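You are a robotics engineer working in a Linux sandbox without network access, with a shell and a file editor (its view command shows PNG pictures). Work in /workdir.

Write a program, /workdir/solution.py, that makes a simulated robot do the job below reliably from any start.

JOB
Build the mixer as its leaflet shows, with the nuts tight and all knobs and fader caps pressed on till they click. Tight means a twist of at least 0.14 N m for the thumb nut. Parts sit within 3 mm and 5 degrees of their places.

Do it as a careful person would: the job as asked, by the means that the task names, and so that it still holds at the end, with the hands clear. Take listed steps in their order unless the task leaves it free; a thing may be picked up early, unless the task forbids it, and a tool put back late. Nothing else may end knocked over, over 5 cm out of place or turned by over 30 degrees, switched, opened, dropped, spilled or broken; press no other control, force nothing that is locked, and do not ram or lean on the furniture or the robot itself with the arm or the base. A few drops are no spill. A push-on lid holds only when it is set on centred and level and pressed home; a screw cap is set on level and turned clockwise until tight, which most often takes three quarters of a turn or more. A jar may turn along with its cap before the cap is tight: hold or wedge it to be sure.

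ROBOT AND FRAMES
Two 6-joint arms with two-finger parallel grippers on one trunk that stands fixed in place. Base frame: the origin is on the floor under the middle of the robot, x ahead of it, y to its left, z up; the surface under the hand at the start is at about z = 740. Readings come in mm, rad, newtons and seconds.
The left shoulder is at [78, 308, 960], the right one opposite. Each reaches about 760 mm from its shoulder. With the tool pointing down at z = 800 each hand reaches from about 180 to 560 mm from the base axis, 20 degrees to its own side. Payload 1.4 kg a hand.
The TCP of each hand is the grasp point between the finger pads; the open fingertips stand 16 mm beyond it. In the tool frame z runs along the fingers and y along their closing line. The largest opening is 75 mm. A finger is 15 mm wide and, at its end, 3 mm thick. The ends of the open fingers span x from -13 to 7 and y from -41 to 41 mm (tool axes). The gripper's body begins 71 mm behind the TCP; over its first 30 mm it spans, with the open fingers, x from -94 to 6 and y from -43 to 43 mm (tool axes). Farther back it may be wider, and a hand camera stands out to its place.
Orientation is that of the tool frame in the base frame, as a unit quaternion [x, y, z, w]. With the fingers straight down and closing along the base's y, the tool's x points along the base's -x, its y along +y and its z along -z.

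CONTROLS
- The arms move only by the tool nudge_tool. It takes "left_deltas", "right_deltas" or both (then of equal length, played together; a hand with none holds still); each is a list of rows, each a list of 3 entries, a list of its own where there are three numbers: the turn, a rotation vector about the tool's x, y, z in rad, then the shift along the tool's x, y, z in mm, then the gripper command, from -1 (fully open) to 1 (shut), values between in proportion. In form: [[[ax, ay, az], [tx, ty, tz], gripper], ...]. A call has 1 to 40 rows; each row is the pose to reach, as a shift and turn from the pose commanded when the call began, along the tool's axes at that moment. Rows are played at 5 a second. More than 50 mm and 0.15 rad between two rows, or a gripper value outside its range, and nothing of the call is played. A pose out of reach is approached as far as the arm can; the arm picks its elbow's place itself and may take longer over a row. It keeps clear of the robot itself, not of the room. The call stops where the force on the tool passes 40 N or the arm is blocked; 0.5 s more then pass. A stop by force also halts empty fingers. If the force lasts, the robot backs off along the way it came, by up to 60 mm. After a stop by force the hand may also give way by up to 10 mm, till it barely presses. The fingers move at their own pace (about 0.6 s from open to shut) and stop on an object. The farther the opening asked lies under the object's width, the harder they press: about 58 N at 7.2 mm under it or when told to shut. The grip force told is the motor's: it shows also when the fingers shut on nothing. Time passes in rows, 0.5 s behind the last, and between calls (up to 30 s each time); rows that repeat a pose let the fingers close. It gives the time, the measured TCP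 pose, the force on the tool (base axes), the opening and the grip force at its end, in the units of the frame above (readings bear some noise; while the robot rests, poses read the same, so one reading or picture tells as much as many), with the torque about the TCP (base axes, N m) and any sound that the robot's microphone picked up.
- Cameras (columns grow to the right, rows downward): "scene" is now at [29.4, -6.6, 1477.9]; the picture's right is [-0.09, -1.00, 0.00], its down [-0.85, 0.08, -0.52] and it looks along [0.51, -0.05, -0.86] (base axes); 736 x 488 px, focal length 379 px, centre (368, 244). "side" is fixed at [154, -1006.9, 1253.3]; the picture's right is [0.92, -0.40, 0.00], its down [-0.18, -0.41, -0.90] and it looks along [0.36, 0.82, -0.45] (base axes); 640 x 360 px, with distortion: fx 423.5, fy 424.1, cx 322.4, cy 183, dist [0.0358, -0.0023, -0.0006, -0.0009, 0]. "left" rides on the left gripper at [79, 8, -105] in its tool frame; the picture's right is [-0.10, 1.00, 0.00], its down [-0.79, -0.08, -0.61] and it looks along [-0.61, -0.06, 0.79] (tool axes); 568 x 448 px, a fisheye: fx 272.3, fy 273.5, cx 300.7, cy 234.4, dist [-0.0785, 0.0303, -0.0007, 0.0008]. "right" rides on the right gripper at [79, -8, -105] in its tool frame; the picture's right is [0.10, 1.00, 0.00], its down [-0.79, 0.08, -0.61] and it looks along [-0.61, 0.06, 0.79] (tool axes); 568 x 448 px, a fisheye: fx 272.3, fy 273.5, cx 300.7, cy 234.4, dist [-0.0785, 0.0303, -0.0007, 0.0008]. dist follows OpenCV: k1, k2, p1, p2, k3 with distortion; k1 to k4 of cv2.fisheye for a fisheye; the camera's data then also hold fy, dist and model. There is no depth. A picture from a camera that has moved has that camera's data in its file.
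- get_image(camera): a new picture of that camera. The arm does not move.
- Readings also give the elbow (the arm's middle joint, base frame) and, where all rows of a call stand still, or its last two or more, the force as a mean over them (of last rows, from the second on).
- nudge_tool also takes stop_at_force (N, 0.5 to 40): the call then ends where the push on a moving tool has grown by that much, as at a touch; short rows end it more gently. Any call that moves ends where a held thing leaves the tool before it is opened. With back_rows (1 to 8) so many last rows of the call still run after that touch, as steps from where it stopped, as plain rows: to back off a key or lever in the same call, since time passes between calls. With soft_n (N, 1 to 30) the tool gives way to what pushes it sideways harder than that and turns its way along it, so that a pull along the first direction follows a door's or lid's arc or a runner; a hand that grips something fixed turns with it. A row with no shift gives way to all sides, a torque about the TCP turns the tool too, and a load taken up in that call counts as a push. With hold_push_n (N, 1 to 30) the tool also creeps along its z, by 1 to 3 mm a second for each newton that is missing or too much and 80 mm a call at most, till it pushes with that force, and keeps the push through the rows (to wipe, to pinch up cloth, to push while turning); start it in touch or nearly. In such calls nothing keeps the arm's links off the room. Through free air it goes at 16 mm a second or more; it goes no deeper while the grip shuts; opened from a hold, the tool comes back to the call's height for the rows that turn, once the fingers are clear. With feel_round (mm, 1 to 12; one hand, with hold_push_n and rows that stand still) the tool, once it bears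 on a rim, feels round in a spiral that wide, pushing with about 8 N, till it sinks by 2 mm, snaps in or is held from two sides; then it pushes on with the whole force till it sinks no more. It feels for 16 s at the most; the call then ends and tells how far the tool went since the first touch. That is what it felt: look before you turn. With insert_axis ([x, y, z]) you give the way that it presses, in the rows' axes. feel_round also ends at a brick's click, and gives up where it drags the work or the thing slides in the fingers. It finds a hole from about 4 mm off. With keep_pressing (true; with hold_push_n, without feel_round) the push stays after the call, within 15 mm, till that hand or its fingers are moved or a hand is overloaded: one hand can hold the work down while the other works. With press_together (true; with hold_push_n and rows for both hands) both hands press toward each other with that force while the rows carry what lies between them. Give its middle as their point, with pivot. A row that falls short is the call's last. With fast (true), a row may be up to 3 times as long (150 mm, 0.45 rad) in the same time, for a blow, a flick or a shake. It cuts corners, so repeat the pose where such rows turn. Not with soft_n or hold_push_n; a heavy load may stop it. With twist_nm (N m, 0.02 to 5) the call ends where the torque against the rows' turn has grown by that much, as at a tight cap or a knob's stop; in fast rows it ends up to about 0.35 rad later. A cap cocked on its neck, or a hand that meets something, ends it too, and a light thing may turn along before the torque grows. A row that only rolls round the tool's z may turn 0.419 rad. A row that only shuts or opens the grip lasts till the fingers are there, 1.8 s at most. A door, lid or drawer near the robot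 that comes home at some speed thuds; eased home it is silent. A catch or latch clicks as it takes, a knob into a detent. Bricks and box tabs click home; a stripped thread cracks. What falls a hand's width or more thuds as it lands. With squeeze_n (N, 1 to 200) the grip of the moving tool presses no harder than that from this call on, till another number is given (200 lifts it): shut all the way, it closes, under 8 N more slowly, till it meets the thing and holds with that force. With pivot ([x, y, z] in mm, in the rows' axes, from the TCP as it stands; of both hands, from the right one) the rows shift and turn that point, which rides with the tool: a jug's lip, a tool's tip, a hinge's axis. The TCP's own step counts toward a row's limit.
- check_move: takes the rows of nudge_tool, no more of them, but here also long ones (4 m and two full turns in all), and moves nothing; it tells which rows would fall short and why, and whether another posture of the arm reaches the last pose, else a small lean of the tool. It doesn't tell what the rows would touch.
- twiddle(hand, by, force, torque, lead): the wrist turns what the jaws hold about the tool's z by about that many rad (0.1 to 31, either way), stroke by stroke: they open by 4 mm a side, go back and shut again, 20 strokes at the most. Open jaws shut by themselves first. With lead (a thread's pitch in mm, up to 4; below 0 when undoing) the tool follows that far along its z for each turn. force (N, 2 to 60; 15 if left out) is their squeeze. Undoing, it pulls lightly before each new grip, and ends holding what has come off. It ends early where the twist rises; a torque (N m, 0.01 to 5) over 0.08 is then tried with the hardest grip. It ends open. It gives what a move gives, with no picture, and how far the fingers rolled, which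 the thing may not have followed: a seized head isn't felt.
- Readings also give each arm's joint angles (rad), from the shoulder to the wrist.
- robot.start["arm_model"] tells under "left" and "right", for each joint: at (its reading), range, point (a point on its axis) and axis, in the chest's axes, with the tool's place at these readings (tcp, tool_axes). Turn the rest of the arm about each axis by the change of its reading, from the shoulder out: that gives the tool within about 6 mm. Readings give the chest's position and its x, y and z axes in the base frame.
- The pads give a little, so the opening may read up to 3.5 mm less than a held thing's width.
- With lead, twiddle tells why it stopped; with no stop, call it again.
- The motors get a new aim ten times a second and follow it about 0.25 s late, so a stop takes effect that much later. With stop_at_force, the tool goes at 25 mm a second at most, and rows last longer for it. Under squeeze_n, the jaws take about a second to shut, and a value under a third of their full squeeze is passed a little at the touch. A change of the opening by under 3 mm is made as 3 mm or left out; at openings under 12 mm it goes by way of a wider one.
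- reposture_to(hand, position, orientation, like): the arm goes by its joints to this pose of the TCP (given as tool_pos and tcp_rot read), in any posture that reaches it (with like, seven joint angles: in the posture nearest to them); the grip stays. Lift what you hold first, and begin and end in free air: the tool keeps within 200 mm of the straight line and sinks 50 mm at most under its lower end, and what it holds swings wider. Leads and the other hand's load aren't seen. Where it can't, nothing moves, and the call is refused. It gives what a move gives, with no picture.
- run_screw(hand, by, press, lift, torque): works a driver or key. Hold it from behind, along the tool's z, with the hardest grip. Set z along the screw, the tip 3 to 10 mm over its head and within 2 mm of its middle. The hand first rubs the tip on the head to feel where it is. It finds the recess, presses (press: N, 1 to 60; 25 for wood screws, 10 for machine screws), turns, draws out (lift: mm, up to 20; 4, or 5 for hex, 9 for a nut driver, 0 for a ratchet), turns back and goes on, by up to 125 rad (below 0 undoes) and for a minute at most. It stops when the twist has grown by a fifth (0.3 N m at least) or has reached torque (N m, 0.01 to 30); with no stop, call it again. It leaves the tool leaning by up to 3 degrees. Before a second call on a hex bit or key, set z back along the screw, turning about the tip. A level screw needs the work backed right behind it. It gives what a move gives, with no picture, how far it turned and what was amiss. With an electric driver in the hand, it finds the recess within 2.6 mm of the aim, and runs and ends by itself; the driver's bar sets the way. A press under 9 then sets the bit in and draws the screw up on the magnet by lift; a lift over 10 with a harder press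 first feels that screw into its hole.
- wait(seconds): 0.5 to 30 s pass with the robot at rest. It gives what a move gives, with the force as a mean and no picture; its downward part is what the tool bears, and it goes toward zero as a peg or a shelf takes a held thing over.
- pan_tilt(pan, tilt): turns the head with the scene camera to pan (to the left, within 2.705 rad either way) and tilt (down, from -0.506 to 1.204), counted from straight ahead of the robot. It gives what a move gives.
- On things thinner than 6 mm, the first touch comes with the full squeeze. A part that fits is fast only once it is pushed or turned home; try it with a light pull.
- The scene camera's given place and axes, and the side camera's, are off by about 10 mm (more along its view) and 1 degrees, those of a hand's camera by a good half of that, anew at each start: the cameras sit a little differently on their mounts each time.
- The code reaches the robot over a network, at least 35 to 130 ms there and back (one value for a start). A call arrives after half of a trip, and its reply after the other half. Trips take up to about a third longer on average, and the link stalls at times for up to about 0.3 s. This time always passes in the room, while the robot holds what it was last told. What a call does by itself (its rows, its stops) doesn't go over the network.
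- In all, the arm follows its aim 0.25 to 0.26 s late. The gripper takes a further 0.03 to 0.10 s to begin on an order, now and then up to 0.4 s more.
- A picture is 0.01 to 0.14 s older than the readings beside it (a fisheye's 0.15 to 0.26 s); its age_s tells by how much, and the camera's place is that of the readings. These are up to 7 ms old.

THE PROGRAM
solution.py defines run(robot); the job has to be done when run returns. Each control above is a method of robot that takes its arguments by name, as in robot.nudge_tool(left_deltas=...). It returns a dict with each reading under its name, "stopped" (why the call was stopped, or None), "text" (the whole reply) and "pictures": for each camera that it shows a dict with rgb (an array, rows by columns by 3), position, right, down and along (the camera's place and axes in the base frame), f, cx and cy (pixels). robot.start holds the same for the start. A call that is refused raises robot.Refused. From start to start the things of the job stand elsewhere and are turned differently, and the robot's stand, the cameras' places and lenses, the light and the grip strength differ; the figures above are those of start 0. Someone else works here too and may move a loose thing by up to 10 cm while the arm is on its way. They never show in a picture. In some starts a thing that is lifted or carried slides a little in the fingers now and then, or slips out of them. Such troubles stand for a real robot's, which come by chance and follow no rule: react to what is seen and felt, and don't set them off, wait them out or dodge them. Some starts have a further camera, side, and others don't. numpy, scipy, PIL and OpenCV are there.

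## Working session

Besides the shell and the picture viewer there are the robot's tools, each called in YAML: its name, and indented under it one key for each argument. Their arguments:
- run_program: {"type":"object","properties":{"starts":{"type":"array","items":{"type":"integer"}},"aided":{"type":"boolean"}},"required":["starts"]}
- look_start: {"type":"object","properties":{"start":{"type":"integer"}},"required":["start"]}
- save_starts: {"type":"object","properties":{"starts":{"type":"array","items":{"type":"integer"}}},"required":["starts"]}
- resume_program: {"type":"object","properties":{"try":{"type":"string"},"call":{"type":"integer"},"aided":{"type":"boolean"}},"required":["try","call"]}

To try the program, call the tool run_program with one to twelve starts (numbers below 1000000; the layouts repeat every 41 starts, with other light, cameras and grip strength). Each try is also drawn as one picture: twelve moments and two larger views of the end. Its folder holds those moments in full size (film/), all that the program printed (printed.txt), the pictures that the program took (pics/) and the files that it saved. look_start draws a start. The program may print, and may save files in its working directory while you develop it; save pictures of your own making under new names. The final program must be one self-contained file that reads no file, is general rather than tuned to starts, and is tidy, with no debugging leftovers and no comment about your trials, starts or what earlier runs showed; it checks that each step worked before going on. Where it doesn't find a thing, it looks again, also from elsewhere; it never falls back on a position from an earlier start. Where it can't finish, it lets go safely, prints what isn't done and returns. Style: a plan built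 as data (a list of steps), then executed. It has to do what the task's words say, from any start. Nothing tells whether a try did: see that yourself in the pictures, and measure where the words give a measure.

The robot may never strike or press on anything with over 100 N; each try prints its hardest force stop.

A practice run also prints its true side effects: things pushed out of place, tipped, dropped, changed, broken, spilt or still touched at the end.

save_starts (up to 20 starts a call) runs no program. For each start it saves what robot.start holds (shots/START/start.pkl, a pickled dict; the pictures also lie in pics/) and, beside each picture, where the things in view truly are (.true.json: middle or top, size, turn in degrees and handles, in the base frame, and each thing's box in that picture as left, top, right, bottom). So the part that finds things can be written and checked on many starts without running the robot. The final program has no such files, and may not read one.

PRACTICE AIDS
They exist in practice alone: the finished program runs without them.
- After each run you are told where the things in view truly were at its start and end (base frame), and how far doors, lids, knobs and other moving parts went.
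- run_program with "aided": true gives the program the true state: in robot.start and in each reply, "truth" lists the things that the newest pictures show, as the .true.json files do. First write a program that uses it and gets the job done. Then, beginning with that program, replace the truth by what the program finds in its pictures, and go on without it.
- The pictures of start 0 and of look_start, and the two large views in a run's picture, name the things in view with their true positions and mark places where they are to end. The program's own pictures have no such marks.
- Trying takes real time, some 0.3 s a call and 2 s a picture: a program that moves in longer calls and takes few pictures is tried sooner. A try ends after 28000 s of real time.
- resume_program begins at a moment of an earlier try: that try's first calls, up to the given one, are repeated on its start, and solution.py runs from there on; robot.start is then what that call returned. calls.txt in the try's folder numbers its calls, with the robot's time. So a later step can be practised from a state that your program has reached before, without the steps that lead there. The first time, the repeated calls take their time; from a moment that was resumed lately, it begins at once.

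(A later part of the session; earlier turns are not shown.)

```bash
cd /workdir && cat src/g_planning.py
```

```text
# ---------------------------------------------------------------- choosing grips, places and ways

TILTS = np.arange(0, 53, 4) * DEG
STEEPEST_FIT = 33 * DEG  # a hand that leans more cannot see whether a part is over its pin
FACING = -90 * DEG  # the mixer's yaw when its faders are nearest to the robot
CASE_HALF, PLATE_HALF = (137, 91), (125, 90)
CASE_BERTH, PLATE_BERTH = 31.0, 20.0  # a part that stands nearer to one of them cannot be taken
OVER_PARTS, OVER_CASE = 45.0, 104.0  # heights at which the faceplate is carried
WIDTHS = {"nut": (19,), "red": (17,), "blue": (17,), "yellow": (17,), "black": (28,), "cap": (24, 13)}
CARD_WIDTHS = {False: (6, 13), True: (0.4, 4)}  # what the fingers read on a channel card and on the main card
PIN_OPENING = 15.0  # of fingers that are to take a card by a shaft or its lever
FINGER_HEIGHTS = {"nut": 2.8, "cap": 3.5}  # of the fingertips over a part's foot; knobs are held higher


def turned(angles):
    return np.array([pose(about_z(angle)) for angle in angles])


def pinch(tilt, height=0.0):
    """The tool pose that leans towards +x with its fingertips over the origin, their lowest corner at height."""
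    ahead = 6 * max(0, np.tan(tilt - 20 * DEG))
    return hand_pose((ahead, 0, height + 6 * abs(np.sin(tilt))), 0, tilt) @ shift(-1.2, 0, -16)


def hand_points(opening):
    """Points on the outside of the fingers, the gripper's body and its camera, in the tool's frame."""
    zs, *columns = np.array(FINGER)[::-1].T
    points = []
    for z, s in itertools.product((16, 10, 3, -5, -14, -24, -35, -48, -60), SIGNS):
        x0, x1, _, thickness = (np.interp(z, zs, column) for column in columns)
        margin = 0.14 * max(0, -14 - z)
        xs = np.linspace(x0 - margin, x1 + margin, 3 if z > -20 else 5)
        points += [(x, s * (opening / 2 + y), z) for x in xs for y in (0, thickness + margin)]
    points += itertools.product(np.linspace(-97, 9, 7), np.linspace(-46, 46, 7), [-68])
    points += itertools.product((-97, -62, -27, 9), (-46, -15, 15, 46), [-150])
    points += [(x, y, z) for x, z in ((66, -115), (80, -104), (93, -94), (112, -119)) for y in (-24, 0, 24)]
    return np.array(points + [(x, 0, -100) for x in (25, 40, 55)], float)


def clearance(poses, opening, relief):
    """How high the hand stays over a relief, for one tool pose or many."""
    points = hand_points(opening) @ np.swapaxes(poses[..., :3, :3], -1, -2) + poses[..., None, :3, 3]
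    return (points[..., 2] - TABLE - relief[cells(points)]).min(-1)


def awkwardness(arm, poses, lift):
    """A cost, in degrees of tilt, for tool poses that are to be left or reached from `lift` mm above."""
    margin = np.minimum(ease(poses, arm.side), ease(shift(z=lift) @ poses, arm.side))
    roll = backward(poses, arm.side)[..., 5]
    return np.where(margin > 0, 8 * (1 - np.cos(roll - arm.rig.favourite_roll)) + 40 * np.maximum(0.1 - margin, 0), np.inf)


class Grips:
    """Every way in which an arm can hold a small part at T, by tilt, yaw and width, with its cost."""

    def __init__(self, arm, kind, T, relief, lift):
        self.arm, self.widths = arm, WIDTHS[kind]
        yaws = np.arange(0, 360, 90 if kind == "cap" else 15) * DEG + (90 * DEG if kind == "cap" else 0)
        holds = turned(yaws) @ np.array([pinch(tilt, FINGER_HEIGHTS.get(kind, 5.0)) for tilt in TILTS])[:, None]
        self.holds = holds.reshape(len(TILTS), -1, len(self.widths), 4, 4)[:, :, ::-1]
        self.costs = awkwardness(arm, T @ self.holds, lift)
        for k, width in enumerate(self.widths):
            costs = self.costs[..., k]
            usable = np.isfinite(costs)
            costs[usable] += np.where(clearance(T @ self.holds[:, :, k][usable], width + 12, relief) > 0.5, 0, np.inf)

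    def best(self, tilt, k):
        return self.holds[tilt, self.costs[tilt, :, k].argmin(), k]

    def room(self):
        """For each grip on a round part, how far (rad) the hand can turn clockwise from it."""
        usable = np.isfinite(self.costs)
        steps = np.logical_and.accumulate([np.roll(usable, k, 1) for k in range(usable.shape[1])]).sum(0)
        return np.maximum(steps - 1, 0) * 2 * np.pi / usable.shape[1]


class Transfer:
    """The cheapest way to take a part with one set of grips and leave it with another."""

    def __init__(self, start, end):
        costs = start.costs.min(1) + end.costs.min(1) + TILTS[:, None] / DEG
        tilt, k = np.unravel_index(costs.argmin(), costs.shape)
        self.arm, self.cost, self.width = start.arm, costs[tilt, k], start.widths[k]
        self.take, self.leave = start.best(tilt, k), end.best(tilt, k)


def face_holds(main):
    """Holds on a card's two faces from above, in which it can be pushed into a slot."""
    return np.array([shift(y=0 if main else -17) @ pose(about_z(90 * DEG)) @ pinch(tilt, 21.5) for tilt in TILTS[4:]])


def pin_holds(main):
    """Holds on a card's shafts and lever, which can be had when it lies flat, and a cost for each."""
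    pins = [(y, 53) for y in shaft_rows(main)] + [(FADER_ROW, 50)] * (not main)
    choices = list(itertools.product(pins, (0, 180), range(-40, 41, 10), (-90, -75, -60, -48, -41, 46, 52, 60, 75, 90, 105)))
    holds = [shift(0, *pin) @ hand_pose((0, 0, 0), (half + skew) * DEG, tilt * DEG) @ shift(-1.2, 0, -12.5)
             for pin, half, skew, tilt in choices]
    return np.array(holds), np.array([abs(skew) + abs(y) / 4 for (y, _), _, skew, _ in choices])


def hold_costs(arm, places, holds, opening, relief):
    """The cost of each hold on a card at each place; the fingertips may bear on what it lies on."""
    rows = awkwardness(arm, places[:, None] @ holds, 40)
    for place, row in zip(places, rows):
        usable = np.isfinite(row)
        row[usable] += np.where(clearance(place @ holds[usable], opening, relief) > -2.5, 0, np.inf)
    return rows


def rim(half, step=14):
    """Points on and within the outline of a rectangle."""
    xs, ys = (np.linspace(-h, h, int(2 * h / step) + 2) for h in half)
    return np.array([(x, y, 0, 1) for x in xs for y in ys if abs(x) == xs[-1] or abs(y) == ys[-1] or x in xs[::4] and y in ys[::4]])


def under(poses, half, image):
    """An image's values under a rectangle, for each of its poses."""
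    return image[cells(rim(half) @ np.swapaxes(poses, -1, -2))]


def outside(poses, half, points):
    """How far points lie outside a rectangle, for each of its poses."""
    local = (np.reshape(points, (-1, 2)) - poses[..., None, :2, 3]) @ poses[..., :2, :2]
    return (abs(local) - half).max(-1)


def glide(start, end, turn):
    """Poses along a straight way on which a thing turns evenly by an angle."""
    way = end[:3, 3] - start[:3, 3]
    parts = np.linspace(0, 1, int(max(norm(way) / 12, abs(turn) / (4 * DEG))) + 2)
    return np.array([pose(about_z(part * turn) @ start[:3, :3], start[:3, 3] + part * way) for part in parts])


def turns_between(start, end):
    short = wrap(yaw_of(end) - yaw_of(start))
    return short, short - np.copysign(2 * np.pi, short)


class Planner:
    """Works out moves on the bench's map."""

    def __init__(self, bench):
        self.bench, self.arms = bench, bench.rig.arms

    def transfer(self, part, goal, lift=25):
        """The best way for either arm to carry a part straight to a goal."""
        relief = self.bench.obstacles([part])
        return min((Transfer(Grips(arm, part.kind, part.pose, relief, 8), Grips(arm, part.kind, goal, relief, lift))
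                    for arm in self.arms), key=lambda transfer: transfer.cost)

    def seat_grips(self, arm, seat, relief):
        """The grips with which an arm can put a part on its seat and, if it is a nut, begin to turn it."""
        grips = Grips(arm, seat.kind, self.bench.place("case") @ seat.home, relief, 30)
        if seat.kind == "nut":
            grips.costs = np.where(grips.room() > 0.7, grips.costs - 5 * np.minimum(grips.room(), 2), np.inf)
        # Looking in over a corner, the camera sees too little of the faceplate past the fingers.
        grips.costs += 60 * np.maximum(np.cross(UP, grips.holds[..., :3, 1]) @ seat.home[:3, 3] / 135 - 0.5, 0)
        grips.costs[TILTS > STEEPEST_FIT] = np.inf
        return grips

    def fitting(self, seat):
        """The loose part that is easiest to put on a seat, and its transfer."""
        ends = [self.seat_grips(arm, seat, self.bench.obstacles()) for arm in self.arms]
        options = [(part, Transfer(Grips(end.arm, part.kind, part.pose, self.bench.obstacles([part]), 8), end))
                   for part in self.bench.parts if part.kind == seat.kind for end in ends]
        if not options:
            raise Trouble(f"no {seat.kind} part is to be seen")
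        return min(options, key=lambda option: option[1].cost)

    def stroke(self, seat):
        """The arm, the hold and the angle of the clockwise stroke that runs a nut down soonest."""
        home, relief, options = self.bench.place("case") @ seat.home, self.bench.obstacles(), []
        relief[norm(GRID - home[:2, 3], axis=-1) < 16] = PLATE_TOP
        for arm in self.arms:
            grips = Grips(arm, "nut", home, relief, 30)
            for tilt, holds, room in zip(TILTS, grips.holds, grips.room()):
                options.append((min(room.max(), 4) - 2 * tilt, arm, holds[room.argmax(), 0], room.max()))
        _, arm, hold, angle = max(options, key=lambda option: option[0] + 9 * (option[3] > 0.5))
        if angle < 0.5:
            raise Trouble("there is no room to turn the nut")
        return arm, hold, angle

    def poke(self, top):
        """The arm and the pose of shut fingers that press most squarely on a place on the mixer."""
        holds = turned(np.arange(0, 360, 15) * DEG) @ np.array([pinch(tilt) for tilt in TILTS])[:, None]
        costs = np.array([awkwardness(arm, self.bench.place("case") @ top @ holds, 30) + TILTS[:, None] / DEG for arm in self.arms])
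        arm, tilt, yaw = np.unravel_index(costs.argmin(), costs.shape)
        return self.arms[arm], holds[tilt, yaw]

    def rake(self, part):
        """The arm and the tool poses with which shut fingers, laid on their side, bear on a far part and slide it closer."""
        corners, relief = np.vstack([solid.corners for solid in PART_MODELS[part.kind]]), self.bench.obstacles([part])
        wide = cv2.dilate(relief, disc(14))
        choices = (6, 2, -2, -6), (0, 12, -12, 24, -24), (50, 54, 58, 62), (98, -98), self.arms
        for beyond, aside, tilt, roll, arm in itertools.product(*choices):
            out = part.place - ARM_BASE[:2] * [1, arm.side]
            start = on_table(*part.place, np.arctan2(out[1], out[0]) + aside * DEG)
            far_edge = apply(inv(start) @ part.pose, corners)[:, 0].max()
            hold = hand_pose((far_edge + beyond, 0, corners[:, 2].max()), 0, tilt * DEG) @ pose(about_z(roll * DEG), (0, 0, -16))
            way = np.array([start @ shift(-back) for back in range(0, 50, 8)])
            if ease(way @ hold, arm.side).min() > 0 and clearance(way @ hold, 0, relief).min() > 2 and not wide[cells(way[:, :3, 3])].any():
                return arm, way @ hold
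        raise Trouble(f"the {part.kind} part is out of reach")

    def spot_for(self, arm):
        """A free place on the table where a hand can stand the part that it holds."""
        held, relief = arm.pose @ arm.load.pose, self.bench.obstacles()
        for spot in self.spots(Part(arm.load.kind, held)):
            places = spot @ turned(np.arange(0, 360, 15) * DEG)
            poses = places @ inv(arm.load.pose)
            costs = awkwardness(arm, poses, 25) + np.where(clearance(shift(z=4) @ poses, arm.opening + 14, relief) > 0, 0, np.inf)
            if np.isfinite(costs.min()):
                return places[costs.argmin()]
        raise Trouble(f"there is no room to put the {arm.load.kind} part down")

    def low_way(self, arm, goal):
        """The way on which a hand takes its part to a goal no higher than it must, so that a slip does little harm."""
        way, relief = np.array(arm.way_to(goal, 0, 18)[:-1]), self.bench.obstacles()
        feet = (way @ arm.load.pose)[:, :3, 3]
        below = np.maximum(cv2.dilate(relief, disc(22))[cells(feet)], 18)
        lifts = 8 - np.minimum(feet[:, 2] - TABLE - below, clearance(way, arm.opening, cv2.dilate(relief, disc(6))))
        heights = np.minimum(way[:, 2, 3] - TABLE + np.maximum(lifts, 0), CRUISE)
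        heights = np.lib.stride_tricks.sliding_window_view(np.pad(heights, 1), 3).max(1)
        return [arm.raised(T, height) for T, height in zip(way, heights)] + [goal]

    def spots(self, part, keep_clear=lambda places: True):
        """Places on the table where a part can stand well away from all else, handiest first."""
        taken = (self.bench.obstacles([part]) > 0) | ~self.bench.table & ~self.bench.low
        room, inland = (cv2.distanceTransform(mask.astype(np.uint8), cv2.DIST_L2, 5)[::6, ::6] * CELL
                        for mask in (~taken, self.bench.table))
        places = GRID[::6, ::6]
        reach = np.min([norm(places - ARM_BASE[:2] * [1, arm.side], axis=-1) for arm in self.arms], 0)
        costs = 0.5 * np.maximum(reach, 440) + 0.1 * norm(places - part.place, axis=-1) + 0.15 * inland - 2 * np.minimum(room, 42)
        costs += 0.5 * np.maximum(BODY_FRONT + 150 - places[..., 0], 0)
        good = (room > 27) & (inland > 24) & (reach > 220)
        places, costs = places[good], costs[good]
        costs = np.where(keep_clear(places), costs, np.inf)
        return [on_table(*places[k], FACING) for k in np.argsort(costs) if np.isfinite(costs[k])]

    def in_the_way(self, path, half, margin):
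        near = outside(path, half, [part.place for part in self.bench.parts]).reshape(len(path), -1).min(0) < margin
        return [part for part, hit in zip(self.bench.parts, near) if hit]

    def passable(self, path, half, relief, height=0.0):
        """Whether a thing can follow a path; the first bit of it may be as tight as its place is."""
        far = norm((path - path[0])[:, :2] @ [*half, 0, 1], axis=1) > 25
        return (under(path[far], np.add(half, 6), relief) <= height).all()

    def case_way(self):
        """The path on which the case gets to the handiest free place; None if it stands well enough."""
        bench, relief = self.bench, self.bench.obstacles(["case", "parts"])
        now, places = bench.place("case"), [part.place for part in bench.parts]
        goals = np.array([on_table(x, y, FACING) for x in range(410, 620, 10) for y in range(-90, 91, 10)])
        goals = goals[(under(goals, np.add(CASE_HALF, 12), relief) == 0).all(-1) & under(goals, CASE_HALF, bench.table).all(-1)]
        if len(goals) == 0:
            raise Trouble("there is no room for the case")

        def distance(T):
            return np.maximum(T[..., 0, 3], 425) + 0.6 * abs(T[..., 1, 3])

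        def overhangs(T):
            return ~under(T, np.subtract(CASE_HALF, 25), bench.table).all(-1)

        slack = 60 if bench.carded else 40
        if distance(now) < distance(goals).min() + slack and abs(wrap(yaw_of(now) - FACING)) < 12 * DEG and not overhangs(now):
            return None
        for goal in goals[np.argsort(distance(goals) + 5 * (outside(goals, CASE_HALF, places) < CASE_BERTH).sum(-1))][:40]:
            turns = turns_between(now, goal)
            paths = [glide(now, goal, turns[0])] if abs(turns[0]) < 60 * DEG else []
            if not (paths and self.passable(paths[0], CASE_HALF, relief)):
                paths = []
                pivots = [goal[:3, 3] + (dx, dy, 0) for dx in (0, 25, 50, 75) for dy in (0, -30, 30, -60, 60)] + [now[:3, 3]]
                for pivot, turn in itertools.product(pivots, turns):
                    if abs(turn) < 200 * DEG and pivot[0] < 525 and abs(pivot[1]) < 100:
                        first, second = (pose(T[:3, :3], pivot) for T in (now, goal))
                        paths.append(np.vstack([glide(now, first, 0), glide(first, second, turn), glide(second, goal, 0)]))
            paths = [path for path in paths if self.passable(path, CASE_HALF, relief)]
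            if paths:
                return min(paths, key=lambda path: len(path) + 6 * len(self.in_the_way(path, CASE_HALF, CASE_BERTH)) + 2 * overhangs(path).sum())
        raise Trouble("there is no way for the case")

    def case_grips(self, path):
        """For each arm its tool poses along as much of the path as the two can drag the case in one go."""
        relief, beyond, closed = self.bench.obstacles(["parts"]), self.bench.obstacles(["parts", "case"]), self.bench.closed
        points = [(x, -15, PLATE_FOOT + 18) for x in (-HANDLE_X, HANDLE_X)] if closed else [(x, y, PLATE_FOOT + 2.7) for x, y in STUDS]
        tracks = (path @ np.c_[points, np.ones(len(points))].T)[:, :3].transpose(2, 0, 1)
        options = []
        for arm in self.arms:
            yaws = [wrap(yaw_of(path[0]) - FACING, np.pi)] if closed else np.array([0, -15, -30]) * arm.side * DEG
            holds = (turned(yaws) @ np.array([pinch(tilt) for tilt in TILTS])[:, None]).reshape(-1, 4, 4)
            options.append([])
            for track in tracks:
                poses = np.array([shift(*point) for point in track]) @ holds[:, None]
                usable = np.isfinite(awkwardness(arm, poses[:, 0], 25)) & (closed | (clearance(poses[:, 0], 22, relief) > 0))
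                usable = usable[:, None] & (ease(poses, arm.side) > 0) & (clearance(poses, 22, beyond) > 0)
                usable = np.logical_and.accumulate(usable, 1).sum(1)
                best = (usable * holds[:, 2, 2] ** 2).argmax()
                options[-1].append(poses[best, :usable[best]])
        pairs = []
        for left, right in itertools.permutations(range(len(points)), 2):
            span = tracks[left] - tracks[right]
            apart = np.logical_and.accumulate((span[:, 1] > 110) & (norm(span, axis=1) > 200)).sum()
            count = min(apart, len(options[0][left]), len(options[1][right]))
            pairs.append((count, norm(tracks[left, 0] - tracks[right, 0]) - max(tracks[left, 0, 0], tracks[right, 0, 0]), left, right))
        count, _, left, right = max(pairs)
        if count < min(3, len(path)):
            raise Trouble("the case is out of reach")
        return dict(zip(self.arms, (options[0][left][:count], options[1][right][:count])))

    def card_grip(self, main, start, end):
        """The arm and the hold with which a card gets from one place to another."""
        holds = face_holds(main)
        costs = np.array([awkwardness(arm, start @ holds, 65) + awkwardness(arm, end @ holds, 65) + TILTS[4:] / DEG
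                          for arm in self.arms])
        if not np.isfinite(costs).any():
            raise Trouble("the card is out of reach")
        arm, hold = np.unravel_index(costs.argmin(), costs.shape)
        return self.arms[arm], holds[hold]

    def card_rests(self, arm, relief):
        """The poses in which a card can stand on the table near an arm, and those in which it can lie on either face."""
        stands = np.array([on_table(x, y * arm.side, yaw * DEG)
                           for x in range(340, 700, 40) for y in range(140, 700, 40) for yaw in range(0, 360, 20)])
        stands = stands[(under(stands, (55, 100), relief) == 0).all(-1) & under(stands, (55, 90), self.bench.table).all(-1)]
        return stands, {s: stands @ pose(rotation([0, -s * 90 * DEG, 0]), (30 * s, 0, CARD_LYING)) for s in SIGNS}

    def rest_for_card(self, arm):
        """A free place on the table where a hand can leave the card that it holds."""
        relief = self.bench.obstacles()
        stands, beds = self.card_rests(arm, relief)
        rests = np.vstack([stands, *beds.values()])
        costs = hold_costs(arm, rests, inv(arm.load.pose)[None], arm.opening + 12, relief)[:, 0]
        if not np.isfinite(costs).any():
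            raise Trouble("there is no room to put the card down")
        return rests[costs.argmin()]

    def stray_leg(self, end):
        """A stray card's next move on its way to `end`: the arm, the hold, and where it is set down, if it must be.

        A fallen card is taken by a pin and stood on its foot; if no hand can do that where it lies, it is first laid elsewhere.
        """
        bench, relief, options = self.bench, self.bench.obstacles(["card"]), []
        now, faces, (pins, effort) = bench.stray, face_holds(bench.main_is_out), pin_holds(bench.main_is_out)
        for arm in self.arms:
            finish = awkwardness(arm, end @ faces, 65) + TILTS[4:] / DEG
            direct = hold_costs(arm, now[None], faces, 22, relief)[0] + finish
            options.append((direct.min(), arm, faces[direct.argmin()], None))
            taking = hold_costs(arm, now[None], pins, PIN_OPENING, relief)[0] + effort
            steep, usable = pins[:, 2, 2] < -0.6, np.isfinite(taking)
            if np.isfinite(direct.min()) or not usable.any():
                continue
            stands, beds = self.card_rests(arm, relief)
            onward = (hold_costs(arm, stands, faces, 26, relief) + finish).min(1)
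            standing = hold_costs(arm, stands, pins[steep], PIN_OPENING, relief) + onward[:, None]
            stand, hold = np.unravel_index((standing + taking[steep]).argmin(), standing.shape)
            options.append((200 + standing[stand, hold] + taking[steep][hold], arm, pins[steep][hold], stands[stand]))
            beds = beds[1 if now[2, 0] > 0 else -1]
            onward = (hold_costs(arm, beds, pins[steep], PIN_OPENING, relief) + standing.min(0) + 3 * effort[steep]).min(1)
            lying = hold_costs(arm, beds, pins[usable], PIN_OPENING, relief) + taking[usable] + onward[:, None]
            bed, hold = np.unravel_index(lying.argmin(), lying.shape)
            options.append((250 + lying[bed, hold], arm, pins[usable][hold], beds[bed]))
        cost, *leg = min(options, key=lambda option: option[0])
        if not np.isfinite(cost):
            raise Trouble("no hand can take the card where it lies")
        return leg

    def plate_leg(self, arm):
        """The plate's next move: the hold, the path over the table and the height at which it is followed."""
        bench = self.bench
        now, seat = bench.place("plate"), bench.place("case") @ shift(z=PLATE_FOOT)
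        ends = list(itertools.product((-HANDLE_X, HANDLE_X), SIGNS))
        lifts = np.array([shift(x, 32 * s) @ pose(about_z(-s * 90 * DEG)) @ pinch(tilt, 5)
                          for x, s in ends for tilt in TILTS[:11]])
        drags = np.array([shift(x, 22 * s, HANDLE_Z) @ pose(rotation([0, lean * DEG, 0]) @ about_z(-s * 90 * DEG))
                          @ hand_pose((0, 0, 0), 0, tilt) @ shift(0, 0, -5)
                          for x, s in ends for lean in range(-50, 51, 10) for tilt in TILTS[::2].tolist() + [TILTS[-1]]])
        relief, around_it = bench.obstacles(["plate", "parts"]), bench.obstacles(["plate"])
        lifts_now, drags_now = (awkwardness(arm, now @ holds, lift) + np.arccos(-holds[:, 2, 2]) / DEG / 2
                                + np.where(clearance(now @ holds, 28, around_it) > 0, 0, np.inf)
                                for holds, lift in ((lifts, 45), (drags, 5)))
        onto_case = np.where(lifts[:, 0, 3] * arm.side < 0, awkwardness(arm, seat @ lifts, 45), np.inf)
        direct = lifts_now + onto_case
        for hold, turn in itertools.product(lifts[np.argsort(direct)[:np.isfinite(direct).sum()]], turns_between(now, seat)):
            path = glide(now, bench.place("case"), turn)
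            if (ease(shift(z=45) @ path @ hold, arm.side) > 0).all() and self.passable(path, PLATE_HALF, relief, OVER_CASE):
                return hold, path, OVER_CASE
        goals = np.array([on_table(x, y * arm.side, yaw * DEG)
                          for x in range(360, 700, 30) for y in range(210, 540, 30) for yaw in range(0, 360, 15)])
        goals = goals[(under(goals, np.add(PLATE_HALF, 18), relief) == 0).all(-1) & under(goals, PLATE_HALF, bench.table).all(-1)]
        clutter = 60 * (outside(goals, PLATE_HALF, [part.place for part in bench.parts]) < 28).sum(-1)
        holding = awkwardness(arm, goals[:, None] @ lifts, 70) + np.arccos(-lifts[:, 2, 2]) / DEG / 2
        by_hold = onto_case
        for _ in range(4):
            by_goal = (holding + by_hold).min(1) + clutter + 100
            by_hold = np.minimum(by_hold, (holding + by_goal[:, None]).min(0))
        by_goal += norm(goals[:, :2, 3] - now[:2, 3], axis=1) / 10
        drags, drags_now = drags[np.isfinite(drags_now)], drags_now[np.isfinite(drags_now)]
        costs = np.hstack([holding + lifts_now, awkwardness(arm, goals[:, None] @ drags, 5) + drags_now + 60]) + by_goal[:, None]
        legs, holds = [], np.vstack([lifts, drags])
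        for goal, hold in zip(*np.unravel_index(np.argsort(costs, axis=None)[:3000], costs.shape)):
            if not np.isfinite(costs[goal, hold]) or legs and costs[goal, hold] > min(legs)[0]:
                break
            height = OVER_PARTS if hold < len(lifts) else 0.0
            for turn in turns_between(now, goals[goal]):
                path = glide(now, goals[goal], turn)
                if (ease(shift(z=height) @ path @ holds[hold], arm.side) > 0).all() and self.passable(path, PLATE_HALF, relief):
                    swept = 0 if height else 60 * len(self.in_the_way(path, PLATE_HALF, PLATE_BERTH)) + abs(turn) / DEG / 3
                    legs.append((costs[goal, hold] + swept, len(legs), holds[hold], path, height))
        if not legs:
            raise Trouble("there is no way to bring the faceplate within reach")
        return min(legs)[2:]
```

```bash
cd /workdir && sed -n '/^LEG #218/,$p' runs/047_start49/out.txt | grep -v "  see [crp][al][sca]" | cut -c1-260 | head -20; echo ======; sed -n '/^LEG #192/,$p' runs/047_start50/out.txt | grep -v "  see [crp][al][sca]" | cut -c1-260 | head -42; echo =====;  sed -n '/^LEG #380/,$p' runs/047_start51/out.txt | grep -v "  see [crp][al][sca]" | cut -c1-260 | head -50; sed -n '/^class Arm/,$p' src/d_rig.py
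```

```text
LEG #218 [380. 540. 746.] ypr[-60.   0. -90.] left y14 dir [-0.79  0.   -0.62] tilt38 -> [500. 540. 770.] ypr[-80.   0.   0.]
    #219 stopped in row 12 (left hand): the arm was blocked (forearm on something outside); the commanded pose is now the measured one the left forearm leant on something, up to 45 N hardest press of base, trunk or arm so far: 38 N
[218-219] hover RAISED Trouble('the left arm was stopped on its way')
card of channel 1: the left arm was stopped on its way
    #220  the left forearm leant on something, up to 6 N hardest press of base, trunk or arm so far: 38 N
[219-220] free_hands -> 
    #221  hardest press of base, trunk or arm so far: 38 N
    #224  hardest press of base, trunk or arm so far: 38 N
    #227  hardest press of base, trunk or arm so far: 38 N
    #230  hardest press of base, trunk or arm so far: 38 N
    #233  hardest press of base, trunk or arm so far: 38 N
    #236  hardest press of base, trunk or arm so far: 38 N
    #239  hardest press of base, trunk or arm so far: 38 N
    #242  hardest press of base, trunk or arm so far: 38 N
SURVEY #242 case(403.8,9.7,740.0;-86.9) rack(529.8,378.5,740.0;-90.1) plate(635.7,-276.6,740.0;-168.8) cap(430,-185) nut(418,266) yellow(371,240) nut(423,-288) nut(369,-192) red(392,351) red(323,-230) red(381,403) blue(510,518) nut(319,196) cap(301,253) black(
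LEG #242 [375.8 537.  749.4] ypr[-59.5   0.5 -81.3] left y14 dir [-0.72  0.   -0.69] tilt35 -> [460. 580. 770.] ypr[-120.    0.    0.]
    #243 stopped in row 22 (left hand): the arm was blocked (forearm on something outside); the commanded pose is now the measured one the left forearm leant on something, up to 42 N hardest press of base, trunk or arm so far: 39 N
[242-243] hover RAISED Trouble('the left arm was stopped on its way')
card of channel 1: the left arm was stopped on its way
    #244  the left forearm leant on something, up to 10 N hardest press of base, trunk or arm so far: 39 N
======
LEG #192 [493.4 424.3 787.7] ypr[-82.   -0.1  44.6] left y14 dir [ 0.72  0.   -0.69] tilt1 -> [380. 580. 770.] ypr[-20.   0.   0.]
    see card #194 [494.5 425.6 788.2] ypr[-82.1  -0.2  45.5]
    see card #196 [494.1 425.5 788.1] ypr[-81.9  -0.2  45.3]
[192-196] hover L(op15.2) card (-8.2,14.0,62.5;0.0) 25 -> (491.0,446.6,767.0;-81.9)
    grip #198 4.8
    #200 stopped in row 16 (left hand): the arm was blocked (hand on something outside); the commanded pose is now the measured one the left forearm leant on something, up to 13 N
[199-200] rest_card RAISED Trouble('the left arm was stopped on its way')
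card of channel 1: the left arm was stopped on its way
    #201  the left forearm leant on something, up to 4 N
    #202  the left forearm leant on something, up to 8 N
[201-214] rest_card L(op17.0) (500.0,580.0,740.0;80.0) -> 
[200-214] put_back L(op17.0) -> 
[200-215] free_hands -> 
SURVEY #237 case(408.0,8.0,740.0;-85.9) rack(498.9,380.1,740.0;-81.7) plate(685.7,-275.2,740.0;22.4) cap(413,-186) nut(402,-246) cap(355,-211) blue(492,-249) red(383,265) blue(339,238) red(354,-291) blue(397,512) red(375,354) nut(353,401) cap(321,295) nut(342,
LEG #237 [493.1 543.7 748.3] ypr[ 78.    1.8 -89.6] left y14 dir [-0.87  0.   -0.5 ] tilt30 -> [420. 620. 746.] ypr[ 80.   0. -90.]
    see card #239 [493.4 546.2 746.5] ypr[ 77.9   1.2 -89.7]
    see card #243 [493.9 546.  746.8] ypr[ 77.3   0.8 -89.2]
[237-243] hover L(op15.2) card (11.4,14.0,58.2;0.0) 25 -> (500.5,575.2,746.4;76.5)
    grip #245 4.4
[246-258] rest_card L(op16.3) (425.2,649.5,746.0;80.0) -> 
LEG #258 [420. 620. 746.] ypr[ 80.   0. -90.] left y14 dir [-0.74  0.   -0.67] tilt42 -> [460. 540. 770.] ypr[-80.   0.   0.]
    see card #260 [423.6 627.9 755. ] ypr[ 79.7  -7.1 -87.9]
[258-264] hover RAISED Trouble('the card is not where it was')
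card of channel 1: the card is not where it was
[264-268] free_hands -> 
SURVEY #290 case(407.9,8.1,740.0;-85.9) rack(498.5,380.3,740.0;-81.7) plate(685.7,-275.1,740.0;22.4) cap(413,-186) red(383,265) nut(402,-245) blue(491,-250) cap(353,-212) red(355,-292) blue(339,237) red(375,354) blue(397,513) nut(351,399) nut(343,453) cap(320,
LEG #290 [421.2 627.3 756.3] ypr[ 80.1  -7.  -88.2] left y14 dir [-0.74  0.   -0.67] tilt41 -> [460. 540. 770.] ypr[-80.   0.   0.]
    see card #292 [421.1 629.1 754.4] ypr[ 80.2  -7.1 -87.9]
[290-294] hover RAISED Trouble('the card is not where it was')
card of channel 1: the card is not where it was
[294-298] free_hands -> 
SURVEY #320 case(408.0,8.3,740.0;-85.9) rack(498.5,380.5,740.0;-81.7) plate(685.9,-274.9,740.0;22.4) cap(413,-186) nut(402,-245) cap(353,-211) red(383,266) blue(491,-249) red(355,-291) blue(338,237) cap(321,296) red(374,353) nut(351,399) black(327,-336) nut(34
LEG #320 [421.8 626.8 755.2] ypr[ 80.   -7.  -88.3] left y14 dir [-0.74  0.   -0.67] tilt41 -> [460. 540. 770.] ypr[-80.   0.   0.]
    see card #322 [420.7 629.3 754.3] ypr[ 80.3  -7.  -87.7]
[320-326] hover RAISED Trouble('the card is not where it was')
card of channel 1: the card is not where it was
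[326-330] free_hands -> 
GAVE UP card of channel 1
=====
LEG #380 [673.2 196.5 748.1] ypr[-76.1   0.2  89.3] left y-38 dir [0.91 0.33 0.26] tilt25 -> [460. 420. 746.] ypr[-60.   0.  90.]
    see card #382 [677.1 199.1 746.4] ypr[-76.5  -0.5  91.1]
    see card #386 [678.1 199.4 747.3] ypr[-75.8   0.8  89.3]
    see card #390 [678.1 198.6 745.5] ypr[-75.7   0.8  89. ]
[380-390] hover L(op14.8) card (-11.6,-42.2,47.9;20.0) 25 -> (670.7,227.7,745.0;-75.0)
    grip #393 7.4
[394-403] rest_card RAISED Trouble('the left hand met something')
card of channel 3: the left hand met something
[404-416] rest_card L(op19.1) (437.0,280.7,746.0;40.0) -> 
[403-416] put_back L(op19.1) -> 
[403-417] free_hands -> 
SURVEY #439 case(423.2,-2.1,740.0;-89.9) rack(645.7,311.9,740.0;-76.3) plate(667.6,-348.5,740.0;-117.9) nut(428,232) nut(462,180) cap(369,217) cap(415,-263) red(503,-326) red(511,343) nut(494,-275) red(377,290) blue(486,-387) cap(356,-307) yellow(353,-365) blu
LEG #439 [459.2 299.  746.3] ypr[39.   0.2 89. ] left y14 dir [ 0.97  0.   -0.26] tilt14 -> [460. 420. 746.] ypr[120.  -0.  90.]
    see card #441 [458.1 299.2 747.7] ypr[39.8  1.9 89.1]
    see card #445 [459.5 299.1 747.6] ypr[39.4  1.3 89.7]
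[439-445] hover L(op14.8) card (-11.8,14.0,57.4;0.0) 25 -> (436.3,280.0,747.4;40.7)
    grip #448 5.1
[449-461] rest_card L(op17.2) (475.0,394.0,746.0;120.0) -> 
LEG #461 [460. 420. 746.] ypr[120.  -0.  90.] left y14 dir [ 0.79  0.   -0.62] tilt38 -> [500. 500. 770.] ypr[20.  0.  0.]
    see card #463 [463.6 413.3 753.6] ypr[120.6  -4.1 100.5]
    see card #467 [465.  417.  754.2] ypr[120.1  -3.3 102.5]
    #468 stopped in row 2 (left hand): the arm was blocked; the commanded pose is now the measured one the left forearm leant on something, up to 21 N
    #469  the left forearm leant on something, up to 18 N
    #470  the left forearm leant on something, up to 17 N
    see card #471 [465.1 419.7 752.8] ypr[120.4  -3.9 102.2]
    #472  the left forearm leant on something, up to 21 N
    #473  the left forearm leant on something, up to 20 N
    #474  the left forearm leant on something, up to 23 N
    see card #475 [464.8 420.7 752.6] ypr[120.5  -4.2 101.9]
    #476  the left forearm leant on something, up to 24 N
    #477  the left forearm leant on something, up to 27 N
    #478  the left forearm leant on something, up to 27 N
    see card #479 [464.5 421.3 752.2] ypr[120.6  -4.2 101.9]
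    #480  the left forearm leant on something, up to 18 N
    #481  the left forearm leant on something, up to 19 N
    #482  the left forearm leant on something, up to 30 N
    see card #483 [464.8 421.3 751. ] ypr[120.4  -4.  102. ]
    #484 stopped in row 2 (left hand): the arm was blocked (forearm on something outside); the commanded pose is now the measured one the left forearm leant on something, up to 38 N hardest press of base, trunk or arm so far: 35 N
    #485 stopped in row 2 (left hand): the arm was blocked (forearm on something outside); the commanded pose is now the measured one the left forearm leant on something, up to 18 N hardest press of base, trunk or arm so far: 35 N
    #486 stopped in row 3 (left hand): the arm was blocked (hand on something outside); the commanded pose is now the measured one the left forearm leant on something, up to 41 N hardest press of base, trunk or arm so far: 38 N
[461-486] hover RAISED Trouble('the hand does not come to rest over the card')
card of channel 3: the hand does not come to rest over the card
    #487 stopped in row 6 (left hand): the arm was blocked (forearm on something outside); the commanded pose is now the measured one the left forearm leant on something, up to 30 N hardest press of base, trunk or arm so far: 38 N
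    #488  hardest press of base, trunk or arm so far: 38 N
    #489 stopped in row 5 (left hand): the arm was blocked; the commanded pose is now the measured one the left forearm leant on something, up to 17 N hardest press of base, trunk or arm so far: 38 N
    #490 stopped in row 3 (left hand): the arm was blocked; the commanded pose is now the measured one the left forearm leant on something, up to 16 N hardest press of base, trunk or arm so far: 38 N
[486-490] free_hands RAISED Trouble('the left arm was stopped on its way')
card of channel 3: the left arm was stopped on its way
    #491  the left forearm leant on something, up to 25 N hardest press of base, trunk or arm so far: 38 N
    #492  the left forearm leant on something, up to 24 N hardest press of base, trunk or arm so far: 38 N
class Arm:
    """One arm with its gripper and camera. Its goals are true poses; `aim` is what it was last told."""

    def __init__(self, rig, name, side):
        self.rig, self.name, self.side = rig, name, side
        self.read(rig.robot.start)
        self.aim, self.width = self.reading, self.opening
        self.trim, self.table_tint, self.load = np.zeros(6), None, None
        self.tool_in_camera = inv(Picture(rig.robot.start["pictures"][name]).pose) @ self.reading

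    def read(self, reply):
        turn, place = reply[self.name + "_tcp_rot"], reply[self.name + "_tool_pos"]
        self.reading = pose(Rotation.from_quat(turn).as_matrix(), place)
        self.opening = reply[self.name + "_opening"]
        self.force = np.array(reply[self.name + "_wrist_force"])

    @property
    def pose(self):
        return self.rig.calibration.true_pose(self.reading, self.side)

    @property
    def camera(self):
        return self.pose @ inv(self.tool_in_camera)

    def aim_for(self, goal):
        return moved(self.rig.calibration.reading_for(goal, self.side), self.trim)

    def move(self, *goals, **options):
        return self.rig.move({self: goals}, **options)

    def settle(self, goal, within=0.8, turn=0.5 * DEG, tries=5, known=False):
        """Goes to a goal and takes out what friction and sag leave over. known: it was told to go there."""
        for k in range(tries):
            if k or not known:
                self.move(goal)
            miss = gap_between(self.pose, goal)
            if norm(miss[3:]) < within and norm(miss[:3]) < turn:
                break
            if k < tries - 1:
                self.trim = np.clip(self.trim + 0.8 * miss, -TRIM_LIMIT, TRIM_LIMIT)

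    def drop_to(self, goal):
        """Comes down to a goal from above, again and again until friction leaves the hand right there."""
        for _ in range(5):
            self.move(shift(z=8) @ goal, goal, step=4.1)
            miss = gap_between(self.pose, goal)
            self.trim = np.clip(self.trim + 0.8 * miss, -TRIM_LIMIT, TRIM_LIMIT)
            if norm(miss[3:5]) < 0.6 and abs(miss[5]) < 1.5:
                break

    def within_reach(self, T):
        """The pose T, drawn back towards the shoulder if the arm cannot take it with ease."""
        inward = ARM_BASE[:2] * [1, self.side] - T[:2, 3]
        for back in range(0, 160, 2):
            nearer = shift(*(inward * back / norm(inward))) @ T
            if ease(nearer, self.side) > 0:
                return nearer
        raise Trouble(f"the {self.name} arm does not reach")

    def raised(self, T, height=CRUISE):
        return self.within_reach(shift(z=max(0, TABLE + height - T[2, 3])) @ T)

    def way_to(self, goal, height=CRUISE, step=35):
        """Up, across by even turns of the joints, and down."""
        start = self.pose if self.pose[2, 3] > TABLE + height else self.raised(self.pose, height)
        end = self.raised(goal, height)
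        a, b = backward(start, self.side), backward(end, self.side)
        count = int(max(norm(gap_between(start, end)[3:]) / step, abs(b - a).max() / 0.12)) + 1
        return [forward(a + (b - a) * k / count, self.side)[0] for k in range(count + 1)] + [goal]

    def follow(self, way, width=None, **options):
        if self.move(*way, width=width, **options)["stopped"]:
            raise Trouble(f"the {self.name} arm was stopped on its way")

    def travel(self, goal, width=None):
        self.follow(self.way_to(goal), width)

    def lower(self, goal):
        """Goes the last bit of the way gently, and gives up if the hand meets something."""
        self.move(goal, step=6, stop_at_force=20)
        if norm(gap_between(self.pose, goal)[3:]) > 4.5:
            self.move(goal, step=3, stop_at_force=12)
            if norm(gap_between(self.pose, goal)[3:]) > 4.5:
                raise Trouble(f"the {self.name} hand met something")
        self.settle(goal, 1.2, 1 * DEG, 2, known=True)

    def relax(self):
        """Takes the push off whatever the hand touches; the arm springs back by about 0.3 mm a newton."""
        for _ in range(3):
            self.move(shift(z=0.5 + 0.3 * max(self.force[2], 0)) @ self.pose, step=4, rest=2)
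            if self.force[2] < 6:
                break

    def rise(self, height=CRUISE):
        clear = self.within_reach(backed(self.pose, 24))
        self.move(clear, self.raised(clear, height), step=20)

    def grip(self, width, squeeze=200):
        return self.rig.play({self: [self.aim] * (7 if squeeze < 200 else 3)}, width, squeeze_n=squeeze)

    def picture(self):
        return self.rig.picture(self.name)

    def fingers(self):
        return finger_model(self.opening), self.tool_in_camera

    def carried(self):
        return [(self.load.solids, self.tool_in_camera @ self.load.pose)] if self.load else []

    def find_fingers(self, picture):
        """Learns from the fingers' outline how the camera really sits on the gripper."""
        fit = locate(picture, finger_model(self.opening), self.tool_in_camera, (0.008, 0.008, 0.008, 5, 5, 5),
                     [BACKDROP], slide=35, roll=0, zoom=0.12)
        if fit.quality > 0.7:
            self.tool_in_camera = fit.pose


class Rig:
    """The robot's controls, with both arms' readings kept up to date."""

    def __init__(self, robot):
        self.robot, self.calibration, self.clicks = robot, Calibration(), 0
        self.favourite_roll, self.setbacks = 0.0, (Trouble, ValueError, robot.Refused)
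        self.left, self.right = self.arms = Arm(self, "left", 1), Arm(self, "right", -1)

    def other(self, arm):
        return self.left if arm is self.right else self.right

    def call(self, control, **arguments):
        reply = getattr(self.robot, control)(**arguments)
        for arm in self.arms:
            arm.read(reply)
        self.clicks += any(sound in str(reply.get("heard")) for sound in ("snap", "click"))
        return reply

    def check_loads(self, reply):
        for arm in self.arms:
            if arm.load and (arm.opening < arm.load.least or "left the tool" in (reply["stopped"] or "")):
                lost, arm.load = arm.load, None
                raise Trouble(f"the {lost.kind} slipped out of the {arm.name} hand")

    def picture(self, camera):
        return Picture(self.robot.get_image(camera=camera)["pictures"][camera])

    def move(self, routes, width=None, step=40.0, turn=0.14, rest=1, **options):
        """Takes each arm through its goals on straight lines, together; the grip changes on the way."""
        aims = {arm: [arm.aim] + [arm.aim_for(goal) for goal in goals] for arm, goals in routes.items()}
        paths = {arm: [] for arm in routes}
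        for leg in range(min(map(len, routes.values()))):
            gaps = {arm: gap_between(*aims[arm][leg:leg + 2]) for arm in routes}
            count = int(max(max(norm(gap[:3]) / turn, norm(gap[3:]) / step) for gap in gaps.values())) + 1
            for arm, gap in gaps.items():
                paths[arm] += [moved(aims[arm][leg], gap * (k + 1) / count) for k in range(count)]
        return self.play({arm: path + [aims[arm][-1]] * rest for arm, path in paths.items()}, width, **options)

    def drag(self, routes):
        """Follows routes against friction, a stretch at a time; says whether the hands were stopped.

        A hand that sinks under its route is raised, or it would dig in. At the end the hands make up what they trail.
        """
        lags = {arm: np.zeros(3) for arm in routes}
        for last in range(0, min(map(len, routes.values())) + 3, 4):
            stretches = {arm: np.array(goals[max(last - 3, 0):last + 1]) for arm, goals in routes.items()}
            if self.move({arm: shift(z=lags[arm][2]) @ goals for arm, goals in stretches.items()}, step=14, rest=2)["stopped"]:
                return True
            for arm, goals in stretches.items():
                lags[arm] = np.clip(gap_between(arm.pose, goals[-1])[3:] + lags[arm] * UP, (-35, -35, 0), (35, 35, 22))
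        ends = {arm: [shift(*lags[arm]) @ goals[-1]] for arm, goals in routes.items()}
        return max(norm(lag[:2]) for lag in lags.values()) > 5 and bool(self.move(ends, step=10, rest=3)["stopped"])

    def play(self, paths, width=None, **options):
        for first in range(0, max(map(len, paths.values())), 40):
            rows = {}
            for arm, path in paths.items():
                widths = np.broadcast_to(arm.width if width is None else width, len(path))[first:first + 40]
                steps, arm.width = [untwist(inv(arm.aim) @ aim) for aim in path[first:first + 40]], widths[-1]
                grips = np.clip(1 - 2 * widths / FULL_OPENING, -1, 1).tolist()
                rows[arm.name + "_deltas"] = [[s[:3].tolist(), s[3:].tolist(), grip] for s, grip in zip(steps, grips)]
            reply = self.call("nudge_tool", **rows, **options)
            if "out of reach" in reply["text"]:
                reply["stopped"] = reply["stopped"] or "out of reach"
            for arm, path in paths.items():
                arm.aim = arm.reading if reply["stopped"] else path[first:first + 40][-1]
            self.check_loads(reply)
            if reply["stopped"]:
                break
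        return reply
```

```bash
cd /workdir && sed -n '/^ARM_BASE/,$p' src/a_geometry.py && ls runs/047_start51/film | head -20 && python3 - <<'E'
import cv2,numpy as np,glob
ims=[]
for s,k in((49,-4),(50,-6),(51,-2)):
    fs=sorted(glob.glob(f'/workdir/runs/047_start{s}/film/*.png')); print(fs[k]); a=cv2.imread(fs[k]); b=cv2.imread(f'/workdir/runs/047_start{s}/pics/000_side.png')
    ims.append(np.vstack([cv2.resize(a,(560,371)),cv2.resize(b,(560,315))]))
cv2.imwrite('/workdir/v/a.png',np.hstack(ims))
E
```

```text
ARM_BASE = np.array([60.0, 300.0, 960.0])
SHOULDER_AHEAD, UPPER_ARM, FOREARM, FOREARM_BEND, WRIST_LINK = 20.0, 264.0, 252.25, 0.2402, 74.0
TCP_FROM_WRIST = np.array([44.0, 0.0, 166.3])
JOINT_LOW = np.array([-2.4, -1.4, 0.75, -1.44, 0.2, -1.93])
JOINT_HIGH = np.array([2.4, 1.9, 2.8, 1.44, 2.94, 1.93])


def forward(q, side):
    """The tool pose at joint angles q and its Jacobian (turn, shift). side: 1 left, -1 right."""
    across = np.array([-np.sin(q[0]), np.cos(q[0]), 0])
    out = np.cross(across, UP)
    pitches = np.cumsum(q[1:4]) - [0, FOREARM_BEND, 0]
    links = np.outer(np.sin(pitches), out) + np.outer(np.cos(pitches), UP)
    base = ARM_BASE * [1, side, 1]
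    points = np.cumsum([base, SHOULDER_AHEAD * out, *(links * [[UPPER_ARM], [FOREARM], [WRIST_LINK]]), 0 * UP], 0)
    hinge = np.cross(across, links[2])
    z = np.cos(q[4]) * across + np.sin(q[4]) * links[2]
    x = np.cos(q[5]) * hinge + np.sin(q[5]) * np.cross(z, hinge)
    R = np.c_[x, np.cross(z, x), z]
    tcp = points[-1] + R @ TCP_FROM_WRIST
    axes = np.array([UP, across, across, across, hinge, z])
    return pose(R, tcp), np.vstack([axes.T, np.cross(axes, tcp - points).T])


def backward(T, side):
    """Joint angles for one tool pose or many; out of reach the elbow's angle falls below its bend."""
    x, z = T[..., :3, 0], T[..., :3, 2]
    wrist = T[..., :3, 3] - T[..., :3, :3] @ TCP_FROM_WRIST - ARM_BASE * [1, side, 1]
    swing = np.arctan2(wrist[..., 1], wrist[..., 0])
    c, s = np.cos(swing), np.sin(swing)
    pitch = np.arctan2(z[..., 0] * c + z[..., 1] * s, z[..., 2]) % (2 * np.pi)
    hinge = np.stack([np.cos(pitch) * c, np.cos(pitch) * s, -np.sin(pitch)], -1)
    roll = np.arctan2((x * np.cross(z, hinge)).sum(-1), (x * hinge).sum(-1))
    out = norm(wrist[..., :2], axis=-1) - SHOULDER_AHEAD - WRIST_LINK * np.sin(pitch)
    up = wrist[..., 2] - WRIST_LINK * np.cos(pitch)
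    cosine = (out ** 2 + up ** 2 - UPPER_ARM ** 2 - FOREARM ** 2) / (2 * UPPER_ARM * FOREARM)
    bend = np.arccos(np.clip(cosine, -1, 1))
    shoulder = np.arctan2(out, up) - np.arctan2(FOREARM * np.sin(bend), UPPER_ARM + FOREARM * np.cos(bend))
    elbow = bend + FOREARM_BEND
    return np.stack([swing, shoulder, elbow - np.maximum(cosine - 1, 0), pitch - shoulder - elbow,
                     np.arccos(np.clip(z[..., 1] * c - z[..., 0] * s, -1, 1)), roll], -1)


def ease(T, side):
    """How far (rad) the joints stay inside their comfortable ranges at a tool pose; below 0 outside."""
    q = backward(np.asarray(T), side)
    return np.minimum(q - JOINT_LOW, JOINT_HIGH - q).min(-1)


00_0s.png
01_23s.png
02_77s.png
03_103s.png
04_131s.png
05_184s.png
06_230s.png
07_319s.png
08_400s.png
09_506s.png
10_699s.png
11_759s.png
/workdir/runs/047_start49/film/08_229s.png
/workdir/runs/047_start50/film/06_179s.png
/workdir/runs/047_start51/film/10_699s.png
```

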